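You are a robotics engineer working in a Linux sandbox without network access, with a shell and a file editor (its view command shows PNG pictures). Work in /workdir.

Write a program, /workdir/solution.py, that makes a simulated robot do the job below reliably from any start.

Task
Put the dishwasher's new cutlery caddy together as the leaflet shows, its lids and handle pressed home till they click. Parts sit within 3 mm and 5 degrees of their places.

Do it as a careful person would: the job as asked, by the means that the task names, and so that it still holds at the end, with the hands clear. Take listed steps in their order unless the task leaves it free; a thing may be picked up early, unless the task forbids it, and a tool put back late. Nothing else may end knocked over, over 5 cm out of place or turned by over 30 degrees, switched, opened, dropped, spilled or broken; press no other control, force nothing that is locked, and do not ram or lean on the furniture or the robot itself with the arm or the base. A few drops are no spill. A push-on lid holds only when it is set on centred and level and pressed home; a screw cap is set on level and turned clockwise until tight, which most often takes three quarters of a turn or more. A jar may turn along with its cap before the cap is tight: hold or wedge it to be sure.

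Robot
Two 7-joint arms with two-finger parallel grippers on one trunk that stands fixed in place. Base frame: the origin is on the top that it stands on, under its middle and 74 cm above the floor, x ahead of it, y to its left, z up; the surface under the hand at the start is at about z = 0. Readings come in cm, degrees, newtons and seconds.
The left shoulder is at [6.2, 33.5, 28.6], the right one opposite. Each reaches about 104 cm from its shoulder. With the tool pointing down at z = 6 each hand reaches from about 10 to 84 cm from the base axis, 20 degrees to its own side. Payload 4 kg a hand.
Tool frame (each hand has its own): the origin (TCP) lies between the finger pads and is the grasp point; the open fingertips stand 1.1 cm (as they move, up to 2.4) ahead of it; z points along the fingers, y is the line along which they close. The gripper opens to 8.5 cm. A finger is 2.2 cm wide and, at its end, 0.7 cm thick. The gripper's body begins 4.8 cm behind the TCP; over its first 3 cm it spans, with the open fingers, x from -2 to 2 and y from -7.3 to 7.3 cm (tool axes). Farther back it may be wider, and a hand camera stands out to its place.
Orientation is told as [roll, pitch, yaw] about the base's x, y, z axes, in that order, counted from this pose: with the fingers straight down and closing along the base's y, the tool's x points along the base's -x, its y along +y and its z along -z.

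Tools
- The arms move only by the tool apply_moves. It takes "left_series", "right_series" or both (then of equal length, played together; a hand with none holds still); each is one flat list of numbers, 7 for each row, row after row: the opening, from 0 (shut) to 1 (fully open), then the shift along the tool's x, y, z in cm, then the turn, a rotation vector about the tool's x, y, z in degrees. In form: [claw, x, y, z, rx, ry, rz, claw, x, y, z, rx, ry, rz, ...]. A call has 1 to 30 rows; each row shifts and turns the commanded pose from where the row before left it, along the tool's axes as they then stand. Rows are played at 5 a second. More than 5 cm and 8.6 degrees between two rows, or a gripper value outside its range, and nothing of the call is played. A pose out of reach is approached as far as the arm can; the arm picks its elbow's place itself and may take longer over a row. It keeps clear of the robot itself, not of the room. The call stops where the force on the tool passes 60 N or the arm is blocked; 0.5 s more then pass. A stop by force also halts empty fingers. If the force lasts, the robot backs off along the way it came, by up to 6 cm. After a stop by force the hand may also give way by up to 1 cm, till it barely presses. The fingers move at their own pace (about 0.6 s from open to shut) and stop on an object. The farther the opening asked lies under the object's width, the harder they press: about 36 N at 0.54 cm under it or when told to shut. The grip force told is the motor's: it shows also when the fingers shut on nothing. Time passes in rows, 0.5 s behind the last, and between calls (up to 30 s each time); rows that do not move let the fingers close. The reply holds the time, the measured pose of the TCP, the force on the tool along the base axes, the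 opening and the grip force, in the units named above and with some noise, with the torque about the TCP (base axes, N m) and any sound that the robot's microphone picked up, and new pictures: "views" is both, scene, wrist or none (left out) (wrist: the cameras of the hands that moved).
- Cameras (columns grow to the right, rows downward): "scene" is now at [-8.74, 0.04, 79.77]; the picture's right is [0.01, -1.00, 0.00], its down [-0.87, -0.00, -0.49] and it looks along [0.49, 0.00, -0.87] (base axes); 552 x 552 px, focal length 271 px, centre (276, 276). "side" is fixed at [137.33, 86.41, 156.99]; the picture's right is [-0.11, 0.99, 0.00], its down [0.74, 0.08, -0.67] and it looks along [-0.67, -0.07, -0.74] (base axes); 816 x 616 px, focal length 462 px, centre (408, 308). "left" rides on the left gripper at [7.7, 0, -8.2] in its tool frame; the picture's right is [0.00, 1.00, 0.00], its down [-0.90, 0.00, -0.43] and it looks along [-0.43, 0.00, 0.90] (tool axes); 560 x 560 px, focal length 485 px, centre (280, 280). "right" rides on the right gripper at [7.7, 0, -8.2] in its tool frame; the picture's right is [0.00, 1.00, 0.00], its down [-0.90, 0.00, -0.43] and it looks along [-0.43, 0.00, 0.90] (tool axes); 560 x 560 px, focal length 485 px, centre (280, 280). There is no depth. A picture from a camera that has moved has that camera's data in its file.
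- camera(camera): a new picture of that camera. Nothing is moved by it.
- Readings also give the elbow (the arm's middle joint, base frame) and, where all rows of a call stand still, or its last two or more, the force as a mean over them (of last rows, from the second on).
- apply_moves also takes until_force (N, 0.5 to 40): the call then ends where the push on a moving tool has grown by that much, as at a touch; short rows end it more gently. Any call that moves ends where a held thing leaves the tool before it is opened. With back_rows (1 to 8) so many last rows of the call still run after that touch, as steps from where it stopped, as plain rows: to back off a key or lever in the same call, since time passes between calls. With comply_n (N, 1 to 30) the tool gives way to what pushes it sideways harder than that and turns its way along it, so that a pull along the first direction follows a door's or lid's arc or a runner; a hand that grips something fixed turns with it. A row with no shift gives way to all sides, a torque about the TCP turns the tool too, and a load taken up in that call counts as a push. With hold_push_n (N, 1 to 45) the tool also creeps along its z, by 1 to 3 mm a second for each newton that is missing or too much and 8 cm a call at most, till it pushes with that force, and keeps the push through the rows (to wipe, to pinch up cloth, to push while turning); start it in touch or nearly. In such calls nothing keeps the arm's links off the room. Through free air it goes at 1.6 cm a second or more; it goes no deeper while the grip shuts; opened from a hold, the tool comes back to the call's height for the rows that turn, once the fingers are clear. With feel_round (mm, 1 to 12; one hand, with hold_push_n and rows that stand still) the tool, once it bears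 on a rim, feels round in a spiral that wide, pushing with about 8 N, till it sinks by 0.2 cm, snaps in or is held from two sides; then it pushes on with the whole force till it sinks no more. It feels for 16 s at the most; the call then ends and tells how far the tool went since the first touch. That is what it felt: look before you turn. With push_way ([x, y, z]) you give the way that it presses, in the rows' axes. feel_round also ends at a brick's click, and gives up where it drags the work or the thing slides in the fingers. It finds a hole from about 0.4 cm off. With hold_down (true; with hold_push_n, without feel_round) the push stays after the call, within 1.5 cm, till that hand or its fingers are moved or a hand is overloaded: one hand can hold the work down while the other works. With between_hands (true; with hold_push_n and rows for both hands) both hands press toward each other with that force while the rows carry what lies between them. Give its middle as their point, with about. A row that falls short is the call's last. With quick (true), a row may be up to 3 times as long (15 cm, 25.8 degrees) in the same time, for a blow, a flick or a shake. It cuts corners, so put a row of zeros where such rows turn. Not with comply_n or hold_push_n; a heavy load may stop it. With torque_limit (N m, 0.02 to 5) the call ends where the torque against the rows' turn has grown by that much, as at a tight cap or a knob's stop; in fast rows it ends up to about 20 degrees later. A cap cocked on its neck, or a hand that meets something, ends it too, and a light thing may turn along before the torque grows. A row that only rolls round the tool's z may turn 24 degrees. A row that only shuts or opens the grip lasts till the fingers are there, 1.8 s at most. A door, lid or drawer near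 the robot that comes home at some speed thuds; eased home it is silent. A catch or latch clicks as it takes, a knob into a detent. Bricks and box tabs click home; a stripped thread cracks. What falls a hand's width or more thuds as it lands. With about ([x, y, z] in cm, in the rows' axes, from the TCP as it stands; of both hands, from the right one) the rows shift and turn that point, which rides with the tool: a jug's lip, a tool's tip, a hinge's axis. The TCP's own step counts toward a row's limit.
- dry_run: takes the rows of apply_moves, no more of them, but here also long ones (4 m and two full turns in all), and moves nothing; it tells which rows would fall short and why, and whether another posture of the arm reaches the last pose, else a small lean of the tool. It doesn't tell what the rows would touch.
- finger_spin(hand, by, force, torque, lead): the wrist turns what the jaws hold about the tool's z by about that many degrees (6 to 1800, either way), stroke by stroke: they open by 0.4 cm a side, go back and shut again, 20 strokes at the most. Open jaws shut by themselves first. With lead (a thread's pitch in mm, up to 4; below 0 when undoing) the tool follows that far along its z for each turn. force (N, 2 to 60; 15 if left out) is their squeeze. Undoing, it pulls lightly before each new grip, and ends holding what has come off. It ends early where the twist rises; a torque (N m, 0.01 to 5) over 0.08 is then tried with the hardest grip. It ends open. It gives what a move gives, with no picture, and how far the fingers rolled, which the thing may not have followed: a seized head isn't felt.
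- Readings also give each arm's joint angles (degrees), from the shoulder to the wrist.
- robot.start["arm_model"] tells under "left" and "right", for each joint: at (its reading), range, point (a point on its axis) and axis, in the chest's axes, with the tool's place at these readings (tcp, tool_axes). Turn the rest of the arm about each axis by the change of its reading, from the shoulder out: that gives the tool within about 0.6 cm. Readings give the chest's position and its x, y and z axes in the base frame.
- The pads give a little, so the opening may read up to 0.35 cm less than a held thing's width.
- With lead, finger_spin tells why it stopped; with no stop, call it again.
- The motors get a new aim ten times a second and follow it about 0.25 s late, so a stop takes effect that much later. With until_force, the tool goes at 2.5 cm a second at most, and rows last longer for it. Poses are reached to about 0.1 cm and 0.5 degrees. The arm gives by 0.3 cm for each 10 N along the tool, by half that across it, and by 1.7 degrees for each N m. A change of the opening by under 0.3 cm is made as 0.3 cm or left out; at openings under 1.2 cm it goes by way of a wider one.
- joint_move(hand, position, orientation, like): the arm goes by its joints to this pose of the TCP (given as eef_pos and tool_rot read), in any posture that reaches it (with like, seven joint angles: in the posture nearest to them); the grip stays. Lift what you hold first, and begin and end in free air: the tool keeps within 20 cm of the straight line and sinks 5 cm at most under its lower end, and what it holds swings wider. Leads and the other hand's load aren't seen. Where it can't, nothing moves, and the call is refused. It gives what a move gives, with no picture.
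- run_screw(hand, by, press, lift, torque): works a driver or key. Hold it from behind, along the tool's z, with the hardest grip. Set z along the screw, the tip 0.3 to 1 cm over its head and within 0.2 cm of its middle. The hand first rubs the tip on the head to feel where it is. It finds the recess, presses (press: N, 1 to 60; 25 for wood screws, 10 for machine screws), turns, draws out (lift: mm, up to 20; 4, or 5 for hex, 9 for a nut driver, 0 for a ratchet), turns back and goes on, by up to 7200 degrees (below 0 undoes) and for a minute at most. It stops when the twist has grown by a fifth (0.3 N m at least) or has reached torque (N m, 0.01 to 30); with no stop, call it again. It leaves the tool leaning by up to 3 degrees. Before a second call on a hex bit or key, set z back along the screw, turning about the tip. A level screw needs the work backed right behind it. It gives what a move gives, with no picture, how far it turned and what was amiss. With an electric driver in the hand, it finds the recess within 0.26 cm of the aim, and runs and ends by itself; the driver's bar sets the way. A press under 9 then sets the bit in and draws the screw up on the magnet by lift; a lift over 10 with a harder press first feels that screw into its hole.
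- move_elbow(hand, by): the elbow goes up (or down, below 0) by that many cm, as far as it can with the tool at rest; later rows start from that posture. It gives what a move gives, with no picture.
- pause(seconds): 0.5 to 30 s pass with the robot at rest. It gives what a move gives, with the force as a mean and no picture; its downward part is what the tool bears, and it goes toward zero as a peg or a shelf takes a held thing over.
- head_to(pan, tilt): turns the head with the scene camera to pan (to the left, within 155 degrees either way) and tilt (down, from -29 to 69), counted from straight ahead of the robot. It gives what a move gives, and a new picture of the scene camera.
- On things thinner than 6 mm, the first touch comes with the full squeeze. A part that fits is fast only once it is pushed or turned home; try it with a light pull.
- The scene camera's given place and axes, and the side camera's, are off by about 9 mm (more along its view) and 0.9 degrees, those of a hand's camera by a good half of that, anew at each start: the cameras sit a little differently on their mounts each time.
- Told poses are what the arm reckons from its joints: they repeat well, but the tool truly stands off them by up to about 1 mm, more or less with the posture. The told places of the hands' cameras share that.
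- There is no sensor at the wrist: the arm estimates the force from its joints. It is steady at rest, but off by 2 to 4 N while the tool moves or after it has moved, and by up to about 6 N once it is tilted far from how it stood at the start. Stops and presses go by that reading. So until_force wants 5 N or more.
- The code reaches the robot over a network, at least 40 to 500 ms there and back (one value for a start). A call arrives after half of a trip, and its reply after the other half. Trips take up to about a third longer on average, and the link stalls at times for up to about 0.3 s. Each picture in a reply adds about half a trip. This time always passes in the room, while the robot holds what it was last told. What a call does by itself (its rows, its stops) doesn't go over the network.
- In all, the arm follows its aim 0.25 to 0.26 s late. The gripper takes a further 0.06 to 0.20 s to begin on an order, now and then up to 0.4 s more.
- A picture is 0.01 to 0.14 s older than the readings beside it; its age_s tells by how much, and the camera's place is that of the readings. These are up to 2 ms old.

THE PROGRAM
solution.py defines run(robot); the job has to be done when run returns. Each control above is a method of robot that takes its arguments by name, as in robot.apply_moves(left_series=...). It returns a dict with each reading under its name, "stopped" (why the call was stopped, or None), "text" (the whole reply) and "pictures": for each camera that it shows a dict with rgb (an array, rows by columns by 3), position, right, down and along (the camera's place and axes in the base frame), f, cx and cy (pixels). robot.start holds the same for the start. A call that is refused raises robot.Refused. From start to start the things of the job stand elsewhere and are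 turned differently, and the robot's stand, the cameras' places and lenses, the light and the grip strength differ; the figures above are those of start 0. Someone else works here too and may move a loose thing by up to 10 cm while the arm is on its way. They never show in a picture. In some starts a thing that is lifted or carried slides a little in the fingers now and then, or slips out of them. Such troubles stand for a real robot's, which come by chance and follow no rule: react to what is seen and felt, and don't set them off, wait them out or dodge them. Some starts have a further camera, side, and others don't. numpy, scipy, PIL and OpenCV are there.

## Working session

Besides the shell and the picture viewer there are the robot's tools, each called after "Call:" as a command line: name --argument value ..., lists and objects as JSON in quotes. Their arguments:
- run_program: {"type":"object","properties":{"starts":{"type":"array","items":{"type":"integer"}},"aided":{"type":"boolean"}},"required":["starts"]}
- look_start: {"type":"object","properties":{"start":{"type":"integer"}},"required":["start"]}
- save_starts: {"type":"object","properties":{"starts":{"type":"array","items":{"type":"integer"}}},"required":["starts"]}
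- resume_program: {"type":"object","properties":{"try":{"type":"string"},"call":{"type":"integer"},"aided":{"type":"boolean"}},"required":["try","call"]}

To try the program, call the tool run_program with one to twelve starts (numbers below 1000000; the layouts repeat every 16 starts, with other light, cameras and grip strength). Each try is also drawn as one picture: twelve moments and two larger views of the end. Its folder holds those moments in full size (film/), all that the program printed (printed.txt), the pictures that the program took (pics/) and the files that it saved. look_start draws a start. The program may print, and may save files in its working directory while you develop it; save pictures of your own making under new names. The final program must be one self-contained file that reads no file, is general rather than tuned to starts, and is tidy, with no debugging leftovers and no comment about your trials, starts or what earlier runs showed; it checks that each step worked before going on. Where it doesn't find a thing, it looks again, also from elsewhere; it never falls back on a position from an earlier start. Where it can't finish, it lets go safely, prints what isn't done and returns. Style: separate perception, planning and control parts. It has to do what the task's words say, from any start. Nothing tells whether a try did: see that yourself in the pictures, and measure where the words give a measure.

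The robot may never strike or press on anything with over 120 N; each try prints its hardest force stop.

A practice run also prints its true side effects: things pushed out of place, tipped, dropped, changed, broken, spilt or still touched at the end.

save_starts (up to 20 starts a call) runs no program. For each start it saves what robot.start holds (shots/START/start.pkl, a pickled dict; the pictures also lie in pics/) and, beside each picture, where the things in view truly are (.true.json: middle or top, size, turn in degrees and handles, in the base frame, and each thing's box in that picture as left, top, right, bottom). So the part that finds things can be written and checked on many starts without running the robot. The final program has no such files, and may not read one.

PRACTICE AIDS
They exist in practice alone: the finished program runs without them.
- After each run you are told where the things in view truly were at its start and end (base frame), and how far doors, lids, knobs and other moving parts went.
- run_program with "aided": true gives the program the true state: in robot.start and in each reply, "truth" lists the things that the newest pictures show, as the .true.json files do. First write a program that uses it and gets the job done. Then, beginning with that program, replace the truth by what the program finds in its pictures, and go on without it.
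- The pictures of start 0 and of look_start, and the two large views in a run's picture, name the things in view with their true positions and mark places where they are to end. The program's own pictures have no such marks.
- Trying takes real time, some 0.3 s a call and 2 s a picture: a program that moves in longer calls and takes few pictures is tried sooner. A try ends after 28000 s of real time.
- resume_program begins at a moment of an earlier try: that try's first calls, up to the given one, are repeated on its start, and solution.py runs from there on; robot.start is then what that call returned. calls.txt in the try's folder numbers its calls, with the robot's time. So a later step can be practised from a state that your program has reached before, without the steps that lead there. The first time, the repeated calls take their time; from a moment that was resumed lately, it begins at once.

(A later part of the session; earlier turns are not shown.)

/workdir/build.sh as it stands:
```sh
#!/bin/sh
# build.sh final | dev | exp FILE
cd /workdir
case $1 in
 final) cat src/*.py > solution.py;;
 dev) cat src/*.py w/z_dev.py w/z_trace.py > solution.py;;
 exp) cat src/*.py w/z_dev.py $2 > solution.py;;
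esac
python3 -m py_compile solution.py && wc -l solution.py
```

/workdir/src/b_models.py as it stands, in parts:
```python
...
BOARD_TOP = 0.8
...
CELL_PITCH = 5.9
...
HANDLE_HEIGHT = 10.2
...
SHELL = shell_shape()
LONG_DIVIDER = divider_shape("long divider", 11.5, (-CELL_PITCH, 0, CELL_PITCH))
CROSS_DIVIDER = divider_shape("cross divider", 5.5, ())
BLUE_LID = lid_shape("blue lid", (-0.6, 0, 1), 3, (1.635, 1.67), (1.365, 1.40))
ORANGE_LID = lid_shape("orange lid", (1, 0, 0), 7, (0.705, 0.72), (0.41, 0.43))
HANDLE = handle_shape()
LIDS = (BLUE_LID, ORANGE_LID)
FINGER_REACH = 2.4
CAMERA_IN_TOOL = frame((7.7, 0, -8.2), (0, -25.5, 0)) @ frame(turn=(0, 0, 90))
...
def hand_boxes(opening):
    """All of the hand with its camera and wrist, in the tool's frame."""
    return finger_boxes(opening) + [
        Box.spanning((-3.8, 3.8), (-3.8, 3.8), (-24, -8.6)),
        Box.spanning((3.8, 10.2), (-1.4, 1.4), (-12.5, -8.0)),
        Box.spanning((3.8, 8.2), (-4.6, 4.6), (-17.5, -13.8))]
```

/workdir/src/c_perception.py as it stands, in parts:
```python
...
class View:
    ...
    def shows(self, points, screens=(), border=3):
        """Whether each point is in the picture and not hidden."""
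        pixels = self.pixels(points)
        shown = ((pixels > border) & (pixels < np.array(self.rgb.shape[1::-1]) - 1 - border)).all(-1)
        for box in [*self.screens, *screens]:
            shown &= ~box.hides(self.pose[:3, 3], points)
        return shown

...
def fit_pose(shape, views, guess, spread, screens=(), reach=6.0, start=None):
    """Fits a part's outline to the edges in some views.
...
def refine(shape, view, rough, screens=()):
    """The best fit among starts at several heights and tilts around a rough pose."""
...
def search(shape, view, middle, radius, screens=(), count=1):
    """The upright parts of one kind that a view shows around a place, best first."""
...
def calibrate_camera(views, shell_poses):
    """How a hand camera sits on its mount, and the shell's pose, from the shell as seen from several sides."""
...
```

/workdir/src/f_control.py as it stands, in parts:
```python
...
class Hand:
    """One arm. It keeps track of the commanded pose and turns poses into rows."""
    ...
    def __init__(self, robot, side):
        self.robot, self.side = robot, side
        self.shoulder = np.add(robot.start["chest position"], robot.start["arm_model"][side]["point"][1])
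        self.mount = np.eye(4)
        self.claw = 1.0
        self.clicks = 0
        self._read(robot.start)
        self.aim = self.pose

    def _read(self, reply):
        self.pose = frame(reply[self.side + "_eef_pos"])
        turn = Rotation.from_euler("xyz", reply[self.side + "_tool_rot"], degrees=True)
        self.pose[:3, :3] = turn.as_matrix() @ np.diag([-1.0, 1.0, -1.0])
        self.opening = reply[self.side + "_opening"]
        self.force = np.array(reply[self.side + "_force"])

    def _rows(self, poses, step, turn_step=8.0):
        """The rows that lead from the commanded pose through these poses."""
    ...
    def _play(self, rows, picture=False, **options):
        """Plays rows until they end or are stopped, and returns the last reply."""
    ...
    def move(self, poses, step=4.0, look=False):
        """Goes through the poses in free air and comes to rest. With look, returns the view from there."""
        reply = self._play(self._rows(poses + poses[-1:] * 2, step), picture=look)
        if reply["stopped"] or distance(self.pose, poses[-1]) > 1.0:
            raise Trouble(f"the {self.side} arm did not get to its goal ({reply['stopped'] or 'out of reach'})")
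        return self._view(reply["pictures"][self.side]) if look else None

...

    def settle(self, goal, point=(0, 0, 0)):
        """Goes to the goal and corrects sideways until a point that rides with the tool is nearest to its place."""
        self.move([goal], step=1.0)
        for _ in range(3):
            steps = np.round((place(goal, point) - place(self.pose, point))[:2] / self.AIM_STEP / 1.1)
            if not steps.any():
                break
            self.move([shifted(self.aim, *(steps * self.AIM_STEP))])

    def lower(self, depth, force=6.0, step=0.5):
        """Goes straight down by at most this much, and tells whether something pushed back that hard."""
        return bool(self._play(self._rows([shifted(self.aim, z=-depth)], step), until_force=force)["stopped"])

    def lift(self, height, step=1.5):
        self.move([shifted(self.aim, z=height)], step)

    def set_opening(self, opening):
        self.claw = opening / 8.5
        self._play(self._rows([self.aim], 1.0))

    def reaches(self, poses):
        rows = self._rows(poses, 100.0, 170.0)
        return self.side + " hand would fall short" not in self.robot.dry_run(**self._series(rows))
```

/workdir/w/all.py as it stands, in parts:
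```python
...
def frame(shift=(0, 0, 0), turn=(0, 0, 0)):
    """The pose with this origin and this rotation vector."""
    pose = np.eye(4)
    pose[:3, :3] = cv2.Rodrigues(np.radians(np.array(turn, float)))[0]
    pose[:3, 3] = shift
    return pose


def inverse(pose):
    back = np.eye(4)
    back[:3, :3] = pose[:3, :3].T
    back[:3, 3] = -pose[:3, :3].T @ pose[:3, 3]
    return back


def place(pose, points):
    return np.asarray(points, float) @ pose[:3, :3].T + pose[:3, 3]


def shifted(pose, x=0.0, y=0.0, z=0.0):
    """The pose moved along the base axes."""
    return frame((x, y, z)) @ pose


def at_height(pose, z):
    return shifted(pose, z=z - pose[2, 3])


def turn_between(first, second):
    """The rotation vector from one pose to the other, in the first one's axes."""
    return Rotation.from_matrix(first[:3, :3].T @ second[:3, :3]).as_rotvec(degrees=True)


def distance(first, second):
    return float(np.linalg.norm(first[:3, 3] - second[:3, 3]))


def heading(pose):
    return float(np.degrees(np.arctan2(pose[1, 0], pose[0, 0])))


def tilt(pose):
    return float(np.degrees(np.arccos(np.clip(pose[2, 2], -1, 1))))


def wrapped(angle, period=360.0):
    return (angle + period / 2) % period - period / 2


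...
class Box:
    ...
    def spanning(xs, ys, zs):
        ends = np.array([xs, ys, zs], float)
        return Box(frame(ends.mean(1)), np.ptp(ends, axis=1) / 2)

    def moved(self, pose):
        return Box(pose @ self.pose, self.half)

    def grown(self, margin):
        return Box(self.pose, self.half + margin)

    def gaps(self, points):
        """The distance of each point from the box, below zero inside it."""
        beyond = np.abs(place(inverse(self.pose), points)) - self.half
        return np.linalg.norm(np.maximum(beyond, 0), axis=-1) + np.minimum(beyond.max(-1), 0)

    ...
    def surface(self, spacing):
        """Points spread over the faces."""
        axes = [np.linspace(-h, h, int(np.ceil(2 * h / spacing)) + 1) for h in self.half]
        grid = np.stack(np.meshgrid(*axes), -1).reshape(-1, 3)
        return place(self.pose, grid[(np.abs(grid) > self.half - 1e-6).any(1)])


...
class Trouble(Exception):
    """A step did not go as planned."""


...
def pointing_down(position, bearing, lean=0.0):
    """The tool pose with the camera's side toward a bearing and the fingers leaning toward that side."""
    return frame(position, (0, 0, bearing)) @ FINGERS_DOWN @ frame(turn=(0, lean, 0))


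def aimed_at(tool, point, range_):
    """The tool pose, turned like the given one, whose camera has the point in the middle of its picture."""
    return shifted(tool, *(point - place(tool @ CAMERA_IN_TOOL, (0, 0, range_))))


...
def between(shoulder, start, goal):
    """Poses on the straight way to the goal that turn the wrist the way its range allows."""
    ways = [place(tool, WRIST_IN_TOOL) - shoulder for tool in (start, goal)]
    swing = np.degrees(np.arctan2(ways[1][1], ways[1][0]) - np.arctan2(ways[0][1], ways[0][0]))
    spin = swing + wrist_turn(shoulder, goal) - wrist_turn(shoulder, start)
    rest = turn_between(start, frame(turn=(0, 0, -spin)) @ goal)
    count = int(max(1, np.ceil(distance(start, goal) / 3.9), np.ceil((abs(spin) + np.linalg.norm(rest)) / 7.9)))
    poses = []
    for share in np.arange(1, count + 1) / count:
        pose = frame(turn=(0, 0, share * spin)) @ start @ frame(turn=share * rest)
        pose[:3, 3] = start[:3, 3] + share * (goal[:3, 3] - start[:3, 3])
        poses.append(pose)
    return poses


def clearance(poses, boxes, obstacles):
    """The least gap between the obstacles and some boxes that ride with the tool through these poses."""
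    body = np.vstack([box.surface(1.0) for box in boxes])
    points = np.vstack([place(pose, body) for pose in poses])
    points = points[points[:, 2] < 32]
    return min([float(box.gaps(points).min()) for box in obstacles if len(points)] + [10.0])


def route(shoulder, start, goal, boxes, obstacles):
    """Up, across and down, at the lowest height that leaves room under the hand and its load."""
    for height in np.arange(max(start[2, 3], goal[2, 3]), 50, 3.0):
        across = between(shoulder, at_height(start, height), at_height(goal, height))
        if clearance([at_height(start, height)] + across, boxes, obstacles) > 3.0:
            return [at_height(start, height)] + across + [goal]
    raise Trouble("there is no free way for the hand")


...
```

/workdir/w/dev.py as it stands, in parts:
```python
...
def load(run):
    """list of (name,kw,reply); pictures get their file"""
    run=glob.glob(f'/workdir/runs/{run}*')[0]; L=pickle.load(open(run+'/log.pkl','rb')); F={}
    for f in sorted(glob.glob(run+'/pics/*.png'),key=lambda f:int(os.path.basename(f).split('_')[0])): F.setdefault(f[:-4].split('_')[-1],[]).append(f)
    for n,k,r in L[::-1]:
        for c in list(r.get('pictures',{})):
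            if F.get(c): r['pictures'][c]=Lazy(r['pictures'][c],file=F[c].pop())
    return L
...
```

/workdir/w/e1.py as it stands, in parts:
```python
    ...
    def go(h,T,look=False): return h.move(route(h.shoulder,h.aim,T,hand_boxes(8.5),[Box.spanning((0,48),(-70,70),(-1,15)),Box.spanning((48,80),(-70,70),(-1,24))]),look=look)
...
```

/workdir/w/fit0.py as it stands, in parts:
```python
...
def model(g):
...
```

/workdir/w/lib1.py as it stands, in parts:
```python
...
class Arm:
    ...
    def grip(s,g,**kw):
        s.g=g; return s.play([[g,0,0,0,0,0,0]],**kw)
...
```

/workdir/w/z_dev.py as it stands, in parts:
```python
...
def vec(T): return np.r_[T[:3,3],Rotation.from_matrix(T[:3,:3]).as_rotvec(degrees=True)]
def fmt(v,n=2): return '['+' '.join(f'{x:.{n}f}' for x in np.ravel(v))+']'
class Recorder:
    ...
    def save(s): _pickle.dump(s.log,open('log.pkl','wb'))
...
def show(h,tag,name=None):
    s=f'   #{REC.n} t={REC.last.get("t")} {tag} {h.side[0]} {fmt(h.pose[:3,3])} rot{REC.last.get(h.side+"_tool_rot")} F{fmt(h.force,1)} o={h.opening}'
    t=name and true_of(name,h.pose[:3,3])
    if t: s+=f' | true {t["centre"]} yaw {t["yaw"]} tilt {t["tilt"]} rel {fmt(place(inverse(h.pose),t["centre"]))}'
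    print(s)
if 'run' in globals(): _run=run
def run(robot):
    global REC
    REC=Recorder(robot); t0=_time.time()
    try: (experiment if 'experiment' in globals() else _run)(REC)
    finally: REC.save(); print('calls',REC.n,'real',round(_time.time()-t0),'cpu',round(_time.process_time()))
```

```bash
cd /workdir; cat > src/e_planning.py <<'E'


# ----------------------------------------------------------------------------------------------
# Planning
# ----------------------------------------------------------------------------------------------

class Trouble(Exception):
    """A step did not go as planned."""


FINGERS_DOWN = frame(turn=(180, 0, 0))
HALF_TURN = frame(turn=(0, 0, 180))
UPPER_ARM, FOREARM, WRIST_IN_TOOL = 42.1, 31.4, (0, 0, -31.0)

# The leaflet's steps: each part's place in the shell's frame, whose y runs along the shell.
STEPS = (
    [(LONG_DIVIDER, frame((0, 0, -0.05), (0, 0, 90)))]
    + [(CROSS_DIVIDER, frame((0, row * CELL_PITCH, -0.05))) for row in (0, 1, -1)]
    + [(BLUE_LID, frame((2.9 * side, row * CELL_PITCH, 0.3))) for side in (1, -1) for row in (-0.5, 0.5)]
    + [(ORANGE_LID, frame((2.9 * side, -1.5 * side * CELL_PITCH, 0.3))) for side in (1, -1)]
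    + [(HANDLE, frame((0, 0, 5.7), (0, 0, 90)))])


@dataclass(eq=False)
class Part:
    shape: Shape
    pose: np.ndarray

    def boxes(self):
        return [box.moved(self.pose) for box in self.shape.solids]


class Bench:
    """What is known of the table: the shell, the loose parts and, in the shell's frame, the fitted ones."""

    def __init__(self, shoulders):
        self.shell = None
        self.loose, self.fitted = [], []
        self.back = 50.0
        self.posts = [Box.spanning((x - 5, x + 5), (y - 5, y + 5), (0, z + 6))
                      for x, y, z in [*shoulders, (0, 0, 40)]]

    def caddy_boxes(self):
        return [box.moved(self.shell.pose) for part in self.fitted for box in part.boxes()]

    def boxes(self, without=None):
        parts = [part for part in [self.shell, *self.loose] if part not in (None, without)]
        return [box for part in parts for box in part.boxes()] + (self.caddy_boxes() if self.shell else [])

    def obstacles(self, without=None):
        """All known things, the robot's posts and the room behind the parts, where the leaflet leans."""
        behind = Box.spanning((0, 30), (-90, 90), (0, 31)).moved(frame((self.back, 0, 0), (0, 30, 0)))
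        return self.boxes(without) + self.posts + [behind]


def pointing_down(position, bearing, lean=0.0):
    """The tool pose with the camera's side toward a bearing and the fingers leaning toward that side."""
    return frame(position, (0, 0, bearing)) @ FINGERS_DOWN @ frame(turn=(0, lean, 0))


def aimed_at(tool, point, range_):
    """The tool pose, turned like the given one, whose camera has the point in the middle of its picture."""
    return shifted(tool, *(point - place(tool @ CAMERA_IN_TOOL, (0, 0, range_))))


def posture(shoulder, tool):
    """The angles of an arm with its elbow up: its bearing, shoulder, elbow, wrist bend and wrist turn."""
    reach = place(tool, WRIST_IN_TOOL) - shoulder
    span = np.linalg.norm(reach)
    bearing = np.arctan2(reach[1], reach[0])
    elbow = np.arccos(np.clip((span ** 2 - UPPER_ARM ** 2 - FOREARM ** 2) / (2 * UPPER_ARM * FOREARM), -1, 1))
    upper = np.arccos(reach[2] / span) - np.arctan2(FOREARM * np.sin(elbow), UPPER_ARM + FOREARM * np.cos(elbow))
    forearm = [*np.sin(upper + elbow) * np.array([np.cos(bearing), np.sin(bearing)]), np.cos(upper + elbow)]
    bend = np.arccos(np.clip(tool[:3, 2] @ forearm, -1, 1))
    return (*np.degrees([bearing, upper, elbow, bend]), wrapped(heading(tool) - np.degrees(bearing)))


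def strain(shoulder, tool):
    """How awkward a pose is for an arm: 0 when easy, infinite when out of its reach."""
    bearing, upper, elbow, bend, turn = posture(shoulder, tool)
    if abs(bearing) > 115 or upper < -25 or not 15 < elbow < 142 or bend > 111 or abs(turn) > 150:
        return np.inf
    excess = np.array([(15 - upper) / 15, (elbow - 132) / 10, (bend - 100) / 10, (abs(turn) - 110) / 40])
    return float((np.maximum(excess, 0) ** 2).sum() + 0.1 * (turn / 150) ** 2)


def between(shoulder, start, goal):
    """Poses on the straight way to the goal that turn the wrist the way its range allows."""
    first, last = posture(shoulder, start), posture(shoulder, goal)
    spin = last[0] - first[0] + last[4] - first[4]
    rest = turn_between(start, frame(turn=(0, 0, -spin)) @ goal)
    count = int(max(1, np.ceil(distance(start, goal) / 3.9), np.ceil((abs(spin) + np.linalg.norm(rest)) / 7.9)))
    poses = []
    for share in np.arange(1, count + 1) / count:
        pose = frame(turn=(0, 0, share * spin)) @ start @ frame(turn=share * rest)
        pose[:3, 3] = start[:3, 3] + share * (goal[:3, 3] - start[:3, 3])
        poses.append(pose)
    return poses


def clearance(poses, boxes, obstacles):
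    """The least gap between the obstacles and some boxes that ride with the tool through these poses."""
    body = np.vstack([box.surface(1.2) for box in boxes])
    points = np.vstack([place(pose, body) for pose in poses])
    low, high = points.min(0), points.max(0)
    gap = 5.0
    for box in obstacles:
        extent = np.abs(box.pose[:3, :3]) @ box.half + gap
        if (box.pose[:3, 3] + extent > low).all() and (box.pose[:3, 3] - extent < high).all():
            near = points[(np.abs(points - box.pose[:3, 3]) < extent).all(1)]
            gap = box.gaps(near).min(initial=gap)
    return float(gap)


def route(shoulder, start, goal, boxes, obstacles):
    """Up, across and down, at the lowest height that leaves room under the hand and its load."""
    parts_level = Box.spanning((-50, 100), (-100, 100), (0, BOARD_TOP + HANDLE_HEIGHT))
    for height in np.arange(max(start[2, 3], goal[2, 3]), 46, 2.0):
        across = [at_height(start, height)] + between(shoulder, at_height(start, height), at_height(goal, height))
        if clearance(across, boxes, obstacles + [parts_level]) > 2.5:
            return across + [goal]
    return None


def viewpoints(shoulder, point, range_, turn=None, lean=25.0):
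    """Poses from which a hand's camera sees a point, by ease and by nearness to a wished turn and lean."""
    bearing = np.degrees(np.arctan2(point[1] - shoulder[1], point[0] - shoulder[0]))
    ranked = []
    for spin, tip in itertools.product(range(-135, 136, 15), range(-10, 26, 5)):
        tool = aimed_at(pointing_down((0, 0, 0), bearing + spin, tip), point, range_)
        wish = ((tip - lean) / 20) ** 2 + (0 if turn is None else ((spin - turn) / 25) ** 2)
        ranked.append((strain(shoulder, tool) + wish, tool))
    return [tool for cost, tool in sorted(ranked, key=lambda entry: entry[0]) if cost < np.inf]


@dataclass
class Hold:
    """How a kind of part is held: its width, the opening to come with and how deep the fingertips go."""
    width: float
    opening: float
    tip_height: float
    leans: tuple
    range_: float       # from how far it is looked at


HOLDS = {
    LONG_DIVIDER: Hold(0.4, 2.2, -3.4, (0,), 33),
    CROSS_DIVIDER: Hold(0.4, 2.2, -3.4, (0,), 26),
    BLUE_LID: Hold(0.5, 2.0, 0.2, (0, 8, -8, 16, -16, 24, -24, 30), 23),
    ORANGE_LID: Hold(0.5, 2.0, 0.2, (0, 8, -8, 16, -16, 24, -24, 30), 23),
    HANDLE: Hold(1.6, 4.0, -2.9, (0,), 35),
}


def grasps(shape):
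    """Tool poses in a part's frame, each with what its lean costs."""
    hold = HOLDS[shape]
    for lean, bearing in itertools.product(hold.leans, (0, 180)):
        tips = (0, 0, hold.tip_height + 1.1 * abs(np.sin(np.radians(lean))))
        yield (lean / 12) ** 2, pointing_down(tips, bearing, lean) @ frame((0, 0, -FINGER_REACH))


def placing(shoulder, seat, grip):
    """Of a seat's two ways round, the one that is easier for the arm, and its strain."""
    def cost(pose):
        return strain(shoulder, shifted(pose @ inverse(grip), z=6))
    best = min(seat, seat @ HALF_TURN, key=cost)
    return best, cost(best)


def jaws_aligned(grip):
    """A part's pose in the tool's frame once the jaws have centred it and squared it up."""
    across = np.array([0.0, np.sign(grip[1, 1]), 0.0])
    along = grip[:3, 0] * [1, 0, 1] / np.linalg.norm(grip[::2, 0])
    aligned = frame(grip[:3, 3] * [1, 0, 1])
    aligned[:3, :3] = np.column_stack([along, across, np.cross(along, across)])
    return aligned
E
cat > src/g_job.py <<'E'


# ----------------------------------------------------------------------------------------------
# The job
# ----------------------------------------------------------------------------------------------

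WANTED = {SHELL: 1, LONG_DIVIDER: 1, CROSS_DIVIDER: 3, HANDLE: 1, BLUE_LID: 4, ORANGE_LID: 2}
SURE = {SHELL: 0.75, LONG_DIVIDER: 0.8, CROSS_DIVIDER: 0.8, HANDLE: 0.65, BLUE_LID: 0.85, ORANGE_LID: 0.85}
SURVEY = ((29, 34), (31, 8), (31, -12), (35, -36), (40, -20), (20, 15), (20, -15), (40, 25), (28, -50), (28, 48))


def trusted(shape, sighting):
    enough = {SHELL: 150, HANDLE: 90, CROSS_DIVIDER: 80}.get(shape, 140)
    return sighting.support >= SURE[shape] and sighting.points >= enough


class Assembly:
    def __init__(self, robot):
        self.hands = [Hand(robot, "left"), Hand(robot, "right")]
        self.bench = Bench([hand.shoulder for hand in self.hands])
        self.busy = set(self.hands)

    # Getting about

    def way(self, hand, goal):
        boxes = hand_boxes(hand.opening) + (hand.load.boxes() if hand.load else [])
        return route(hand.shoulder, hand.aim, goal, boxes, self.bench.obstacles())

    def use(self, hand):
        """Makes room for one hand."""
        for other in self.busy - {hand}:
            self.park(other)
        self.busy = {hand}

    def park(self, hand):
        side = np.sign(hand.shoulder[1])
        rest = pointing_down((hand.shoulder[0] + 30, hand.shoulder[1] + 30 * side, 30), 0)
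        hand.move(self.way(hand, rest))
        hand.tidy_posture()

    def travel(self, hand, goals, look=False):
        """Goes to the first of some poses that is free and in reach."""
        self.use(hand)
        boxes = hand_boxes(hand.opening) + (hand.load.boxes() if hand.load else [])
        free = (goal for goal in goals if clearance([goal], boxes, self.bench.obstacles()) > 0.8)
        for goal in itertools.islice(free, 6):
            poses = self.way(hand, goal)
            if poses and hand.reaches(poses):
                return hand.move(poses, look=look)
        raise Trouble(f"the {hand.side} hand has no free way to its goal")

    def view_of(self, hand, point, range_, turn=None, lean=25.0):
        return self.travel(hand, viewpoints(hand.shoulder, np.array(point, float), range_, turn, lean), look=True)

    # Finding things

    def missing(self, shape):
        known = [part for part in [self.bench.shell, *self.bench.loose, *self.bench.fitted] if part]
        return WANTED[shape] - sum(part.shape is shape for part in known)

    def note_parts(self, view, middle, radius):
        """Adds the parts still missing that a view shows."""
        for shape in filter(self.missing, WANTED):
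            screens = [box.grown(0.8) for box in self.bench.boxes()]
            for sighting in search(shape, view, middle, radius, screens, self.missing(shape) + 1):
                taken = any(distance(part.pose, sighting.pose) < 4 for part in self.bench.loose)
                if trusted(shape, sighting) and self.missing(shape) and not taken:
                    if shape is SHELL:
                        self.note_shell(sighting.pose)
                    else:
                        self.bench.loose.append(Part(shape, sighting.pose))

    def note_shell(self, pose):
        self.bench.shell = Part(SHELL, frame(pose[:3, 3], (0, 0, wrapped(heading(pose), 180))))

    def survey(self):
        """Looks over the table from one place after another until no part is missing."""
        for spot in SURVEY:
            if not any(map(self.missing, WANTED)):
                break
            hand = self.hands[0 if spot[1] > 0 else 1]
            self.note_parts(self.view_of(hand, (*spot, 0), 47), spot, 22)
        if self.bench.shell is None:
            raise Trouble("the shell was not found")
        self.bench.back = max(box.surface(50)[:, 0].max() for box in self.bench.boxes()) + 3

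    def calibrate(self, hand):
        """Learns how the hand's camera sits from the shell as seen from five sides."""
        side = np.sign(hand.shoulder[1])
        views, poses = [], []
        for turn, lean in ((135, 25), (65, 5), (0, -10), (-65, 5), (-135, 25)):
            shell = self.bench.shell.pose
            view = self.view_of(hand, shell[:3, 3], 31, turn * side, lean)
            sighting = refine(SHELL, view, shell)
            if trusted(SHELL, sighting):
                views.append(view)
                poses.append(sighting.pose)
        hand.mount, shell, misfit = calibrate_camera(views, poses)
        self.note_shell(shell)

    # Picking up

    def options(self, part, seat):
        """The ways to take a part and bring it to its seat, easiest first: each a hand and its grasp."""
        ranked = []
        for hand, (cost, grasp) in itertools.product(self.hands, grasps(part.shape)):
            tool = part.pose @ grasp
            cost += strain(hand.shoulder, tool) + strain(hand.shoulder, shifted(tool, z=10))
            cost += placing(hand.shoulder, self.bench.shell.pose @ seat, inverse(grasp))[1]
            ranked.append((cost + distance(frame(hand.shoulder), tool) / 30, hand, grasp))
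        boxes, obstacles = hand_boxes(HOLDS[part.shape].opening), self.bench.obstacles(without=part)
        for cost, hand, grasp in sorted(ranked, key=lambda entry: entry[0]):
            descent = [shifted(part.pose @ grasp, z=z) for z in range(0, 15, 2)]
            if cost < np.inf and clearance(descent, boxes, obstacles) > 0.3:
                yield hand, grasp

    def examine(self, part, seat):
        """Brings a hand over a part and measures its pose. Returns the hand, its grasp and the view."""
        for hand, grasp in itertools.islice(self.options(part, seat), 6):
            self.use(hand)
            tool = part.pose @ grasp
            over = aimed_at(tool, part.pose[:3, 3], HOLDS[part.shape].range_)
            poses = self.way(hand, over)
            if poses and hand.reaches(poses + [shifted(tool, z=5), tool]):
                break
        else:
            raise Trouble(f"the {part.shape.name} is out of reach")
        hand.claw = 1.0
        view = hand.move(poses, look=True)
        sighting = refine(part.shape, view, part.pose, self.bench.boxes(without=part))
        if not trusted(part.shape, sighting):
            raise Trouble(f"the {part.shape.name} is not where it was")
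        turned = abs(wrapped(heading(sighting.pose) - heading(part.pose))) > 90
        part.pose = sighting.pose @ HALF_TURN if turned else sighting.pose
        return hand, grasp, view

    def pick(self, part, seat):
        shape, hold = part.shape, HOLDS[part.shape]
        hand, grasp, first = self.examine(part, seat)
        stand = (lambda pose: pose) if shape in LIDS else level
        approach = max(0.0, -hold.tip_height) + (4.0 if shape in LIDS else 2.5)
        hand.claw = hold.opening / 8.5
        second = hand.move([shifted(stand(part.pose) @ grasp, z=approach)], look=True)
        sighting = fit_pose(shape, [first, second], part.pose, shape.spread, self.bench.boxes(without=part), 4)
        part.pose = sighting.pose
        tool = stand(part.pose) @ grasp
        hand.move([shifted(tool, z=approach - 1.5)])
        if hand.lower(hand.aim[2, 3] - tool[2, 3], force=8):
            raise Trouble(f"the fingers met something over the {shape.name}")
        hand.centre(tool, (0, 0, FINGER_REACH))
        hand.set_opening(0)
        if abs(hand.opening - hold.width) > 0.25:
            raise Trouble(f"the {shape.name} is not in the fingers")
        self.bench.loose.remove(part)
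        hand.load = Part(shape, jaws_aligned(inverse(hand.pose) @ stand(part.pose)))
        hand.lift(4)
        return hand

    # Setting in

    def hover(self, hand, seat):
        """Carries the held part over its seat and measures both there. Returns the seat in the base frame."""
        shape = hand.load.shape
        height = -seat[2, 3] + shape.height + 3.0
        target, _ = placing(hand.shoulder, self.bench.shell.pose @ seat, hand.load.pose)
        way_round = inverse(self.bench.shell.pose) @ target
        view = self.travel(hand, [shifted(target, z=height) @ inverse(hand.load.pose)], look=True)
        if shape in LIDS:
            starts = [shifted(hand.pose @ hand.load.pose, z=-slide) for slide in np.arange(0, 1.3, 0.2)]
            held = max((fit_pose(shape, [view], pose, (0.3, 0.05, 0.3, 1, 5, 1)) for pose in starts),
                       key=lambda fit: fit.support)
            hand.load.pose = inverse(hand.pose) @ held.pose
        screens = [box.moved(hand.pose).grown(0.1) for box in hand.load.boxes()]
        screens += [box.moved(self.bench.shell.pose) for part in self.bench.fitted if part.shape in LIDS
                    for box in part.boxes()]
        shell = fit_pose(SHELL, [view], self.bench.shell.pose, (0.15, 0.15, 0.05, 0.05, 0.05, 0.3), screens, 5)
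        self.note_shell(shell.pose)
        return self.bench.shell.pose @ way_round

    def come_down(self, hand, target, gap):
        """Brings the held part's foot to a small gap over the rim, centred on the target."""
        goal = target @ inverse(hand.load.pose)
        foot = place(hand.load.pose, (0, 0, -hand.load.shape.height))
        hand.move([at_height(goal, hand.aim[2, 3])], step=1.0)
        hand.lower(place(hand.pose, foot)[2] - self.bench.shell.pose[2, 3] - gap)
        hand.centre(goal, foot)
        return goal

    def set_divider(self, hand, target):
        goal = self.come_down(hand, target, 0.5)
        floor = goal[2, 3] - 0.4 if hand.load.shape is LONG_DIVIDER else self.bench.shell.pose[2, 3] + FINGER_REACH + 0.3
        middle = hand.aim
        for offset in [(0, 0), (1, 0), (-1, 0), (0, 1), (0, -1), (1, 1), (-1, -1), (1, -1), (-1, 1)]:
            hand.move([at_height(shifted(middle, *np.multiply(offset, 0.1)), hand.aim[2, 3])])
            if not hand.lower(hand.aim[2, 3] - floor) or hand.pose[2, 3] < goal[2, 3] + 2.5:
                break
            hand.lift(0.3)

    def set_lid(self, hand, target):
        goal = self.come_down(hand, target, 0.3)
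        hand.lower(1.5, step=0.2)
        clicks = hand.clicks
        for force in (6, 6, 6, 6, 6, 6, 6):
            if hand.clicks == clicks:
                hand.lower(1.0, force, step=0.1)

    def set_handle(self, hand, target):
        goal = self.come_down(hand, target, 0.5)
        hand.lower(8, step=0.3)
        clicks = hand.clicks
        for force in (6, 6, 6, 6, 6, 6, 6):
            if hand.clicks == clicks:
                hand.lower(3.0, force, step=0.1)

    def let_go(self, hand):
        hand.relax()
        hand.set_opening(HOLDS[hand.load.shape].opening)
        hand.load = None
        hand.lift(7)

    def inspect(self, hand):
        """Measures the shell and all parts in it from above."""
        hand.claw = 1.0
        view = self.view_of(hand, self.bench.shell.pose[:3, 3], 31)
        lids = [box.moved(self.bench.shell.pose) for part in self.bench.fitted if part.shape in LIDS
                for box in part.boxes()]
        shell = fit_pose(SHELL, [view], self.bench.shell.pose, (0.3, 0.3, 0.1, 0.05, 0.05, 1), lids, 5)
        self.note_shell(shell.pose)
        for part in self.bench.fitted:
            spread = (0.2, 0.2, 0.3, 3, 3, 2) if part.shape in LIDS else (0.1, 0.1, 0.1, 0.2, 0.2, 0.5)
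            sighting = fit_pose(part.shape, [view], self.bench.shell.pose @ part.pose, spread,
                                () if part.shape in LIDS else lids, 3)
            part.pose = inverse(self.bench.shell.pose) @ sighting.pose

    def fit_part(self, shape, seat):
        target = self.bench.shell.pose @ seat
        part = min((part for part in self.bench.loose if part.shape is shape),
                   key=lambda part: distance(part.pose, target))
        hand = self.pick(part, seat)
        target = self.hover(hand, seat)
        if shape in LIDS:
            self.set_lid(hand, target)
        elif shape is HANDLE:
            self.set_handle(hand, target)
        else:
            self.set_divider(hand, target)
        self.let_go(hand)
        self.bench.fitted.append(Part(shape, seat))
        self.inspect(hand)

    def run(self):
        self.survey()
        for hand in self.hands:
            self.calibrate(hand)
        for shape, seat in STEPS:
            self.fit_part(shape, seat)
        self.use(None)


def run(robot):
    Assembly(robot).run()
E
python3 - <<'E'
s=open('/workdir/src/f_control.py').read()
s=s.replace('''        self.shoulder = np.add(robot.start["chest position"], robot.start["arm_model"][side]["point"][1])
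''','''        model = robot.start["arm_model"][side]
        self.shoulder = np.add(robot.start["chest position"], model["point"][1])
        self.joint_sense = np.sign(model["axis"][0][2])
        self.load = None        # the held part, with its pose in the tool's frame
''')
s=s.replace('''        self.force = np.array(reply[self.side + "_force"])
''','''        self.force = np.array(reply[self.side + "_force"])
        self.joints = reply[self.side + "_joint angles"]
''')
a=s.index('    def settle'); b=s.index('    def lower')
s=s[:a]+'''    def centre(self, goal, point):
        """Corrects sideways until a point that rides with the tool is as near to its place as it gets."""
        for _ in range(3):
            steps = np.round((place(goal, point) - place(self.pose, point))[:2] / self.AIM_STEP / 1.1)
            if not steps.any():
                break
            self.move([shifted(self.aim, *(steps * self.AIM_STEP))])

'''+s[b:]
s=s.replace('''    def set_opening(''','''    def relax(self):
        """Takes the push off the tool."""
        self._play(self._rows([shifted(self.aim, z=0.03 * max(0.0, self.force[2] - 3))], 0.5))

    def tidy_posture(self):
        """Untwists an arm whose first and third joints have wound up against each other."""
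        if abs(self.joints[2]) > 75:
            bearing, upper, elbow, bend, turn = posture(self.shoulder, self.pose)
            like = [bearing * self.joint_sense, upper, 0, elbow, 0, bend, turn * self.joint_sense]
            angles = Rotation.from_matrix(self.pose[:3, :3] @ np.diag([-1, 1, -1])).as_euler("xyz", degrees=True)
            try:
                self._read(self.robot.joint_move(hand=self.side, position=self.pose[:3, 3].tolist(),
                                                 orientation=angles.tolist(), like=np.array(like).tolist()))
            except self.robot.Refused:
                return
            self.aim = self.pose

    def set_opening(''')
open('/workdir/src/f_control.py','w').write(s)
z=open('/workdir/w/z_dev.py').read()
z=z[:z.index("if 'run' in globals()")]+'''if 'run' in globals(): _run=run
def run(robot):
    global REC
    import sys, traceback
    REC=Recorder(robot); t0=_time.time(); out=sys.stdout; sys.stdout=open('trace.txt','w',buffering=1)
    try: (experiment if 'experiment' in globals() else _run)(REC)
    except BaseException as e: traceback.print_exc(file=sys.stdout); print('EXC',repr(e),file=out)
    finally: sys.stdout=out; REC.save(); print('calls',REC.n,'real',round(_time.time()-t0),'cpu',round(_time.process_time()))
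'''
open('/workdir/w/z_dev.py','w').write(z)
E
cat > w/z_trace.py <<'E'
_depth=[0]
def _wrap(owner,name,after):
    f=getattr(owner,name) if owner else globals()[name]
    def g(*a,**k):
        _depth[0]+=1
        try: r=f(*a,**k)
        finally: _depth[0]-=1
        after(r,*a,**k); return r
    setattr(owner,name,g) if owner else globals().__setitem__(name,g)
def _nm(h): return h.load.shape.name if h.load else None
def _fit(r,shape,views,guess,*a,**k):
    import sys
    if sys._getframe(2).f_code.co_name not in ('refine','<listcomp>','<genexpr>'): print(f'      #{REC.n} fit {shape.name} {r.support:.2f}/{r.points} d{fmt(vec(inverse(guess)@r.pose))} at{fmt(r.pose[:3,3])}')
_wrap(None,'fit_pose',_fit)
def _ref(r,shape,view,rough,*a,**k):
    import sys
    if sys._getframe(2).f_code.co_name not in ('search','<listcomp>') or r.support>.6: print(f'      #{REC.n} refine {shape.name} {r.support:.2f}/{r.points} at{fmt(r.pose[:3,3])} h{heading(r.pose):.1f} t{tilt(r.pose):.1f}')
_wrap(None,'refine',_ref)
_wrap(None,'calibrate_camera',lambda r,*a: print('   mount',fmt(vec(r[0])),'shell',fmt(vec(r[1])),'misfit %.2f'%r[2],len(a[0])))
_wrap(Hand,'lower',lambda r,h,d,force=6,**k: show(h,f'lower({d:.2f},{force}) {"HIT" if r else "free"}',_nm(h)))
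_wrap(Hand,'lift',lambda r,h,d,**k: show(h,f'lift({d:.1f})',_nm(h)))
_wrap(Hand,'set_opening',lambda r,h,d: show(h,f'opening({d:.1f})',_nm(h)))
_wrap(Hand,'centre',lambda r,h,g,p: show(h,f'centre err{fmt((place(h.pose,p)-place(g,p))[:2])} rot{fmt(turn_between(g,h.pose),1)}',_nm(h)))
_wrap(Assembly,'hover',lambda r,s,h,*a: (show(h,'hover',_nm(h)),print('      grip',fmt(vec(h.load.pose@FINGERS_DOWN)),h.joints)))
_wrap(Assembly,'pick',lambda h,s,*a: print('      grip',fmt(vec(h.load.pose@FINGERS_DOWN)),h.joints))
def _insp(r,s,*a):
    for p in s.bench.fitted: print('      fitted',p.shape.name,fmt(vec(p.pose)))
    _pickle.dump(dict(mounts=[h.mount for h in s.hands],shell=s.bench.shell.pose,back=s.bench.back,loose=[(p.shape.name,p.pose) for p in s.bench.loose],fitted=[(p.shape.name,p.pose) for p in s.bench.fitted]),open(f'state{len(s.bench.fitted)}.pkl','wb'))
_wrap(Assembly,'inspect',_insp)
_fp=Assembly.fit_part
def _fit_part(s,shape,seat): print('==',shape.name,fmt(seat[:3,3]),'#',REC.n,'t',REC.last.get('t')); return _fp(s,shape,seat)
Assembly.fit_part=_fit_part
E
./build.sh dev
```

```text
1130 solution.py
```

Call:
run_program --starts '[1]' --aided true

```text
start 1: the program ran to its end; ended at 271 s after 96 calls; force stops 0; side effects: none; picture: runs/011_start1/film.png
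truly, at the start (base frame, cm): long divider middle [37.8, -28.0, 5.3], turned -90.0 degrees; cross divider middle [26.5, -28.8, 5.3], turned -90.0 degrees; cross divider middle [26.5, -19.3, 5.3], turned -90.0 degrees; cross divider middle [26.5, -37.8, 5.3], turned -90.0 degrees; blue grid lid middle [32.0, 34.5, 2.0], turned -90.0 degrees; blue grid lid middle [21.9, 37.3, 2.0], turned 178.0 degrees; blue grid lid middle [39.9, 38.5, 2.0], turned -112.0 degrees; blue grid lid middle [36.7, 25.8, 2.0], turned -98.0 degrees; orange grid lid middle [23.6, 6.6, 2.0], turned 127.0 degrees; orange grid lid middle [12.0, -10.9, 1.2], turned 132.0 degrees; caddy handle middle [45.0, -26.0, 5.9], turned -90.0 degrees; cutlery caddy shell middle [36.0, 0.0, 5.6], turned -90.0 degrees; caddy leaflet middle [59.4, 1.0, 13.3], turned -90.0 degrees; brown parts board middle [33.5, 0.0, 1.5], turned -90.0 degrees
truly, at the end (base frame, cm): long divider middle [36.0, 0.0, 5.7], turned -90.0 degrees; cross divider middle [36.0, 5.9, 5.7], turned -90.0 degrees; cross divider middle [36.0, 0.0, 5.7], turned -90.0 degrees; cross divider middle [26.5, -37.8, 5.3], turned -90.0 degrees; blue grid lid middle [32.0, 34.5, 2.0], turned -90.0 degrees; blue grid lid middle [21.9, 37.3, 2.0], turned 178.0 degrees; blue grid lid middle [39.9, 38.5, 2.0], turned -112.0 degrees; blue grid lid middle [36.7, 25.8, 2.0], turned -98.0 degrees; orange grid lid middle [23.6, 6.6, 2.0], turned 127.0 degrees; orange grid lid middle [12.0, -10.9, 1.2], turned 132.0 degrees; caddy handle middle [45.0, -26.0, 5.9], turned -90.0 degrees; cutlery caddy shell middle [36.0, 0.0, 5.6], turned -90.0 degrees; teal t-shirt middle [31.1, -56.7, 3.2], its own corners (two of the hem, then the upper outer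 ends) [[31.5, -64.6, 0.1], [30.7, -57.4, 0.1], [40.9, -51.8, 0.1], [23.4, -62.2, 0.1]], the middle of its top edge [33.3, -48.3, 0.5], 21% lying open; brown parts board middle [33.5, 0.0, 1.5], turned -90.0 degrees; caddy leaflet middle [59.4, 1.0, 13.3], turned -90.0 degrees
EXC Trouble('the cross divider is out of reach')
calls 96 real 376 cpu 28
```

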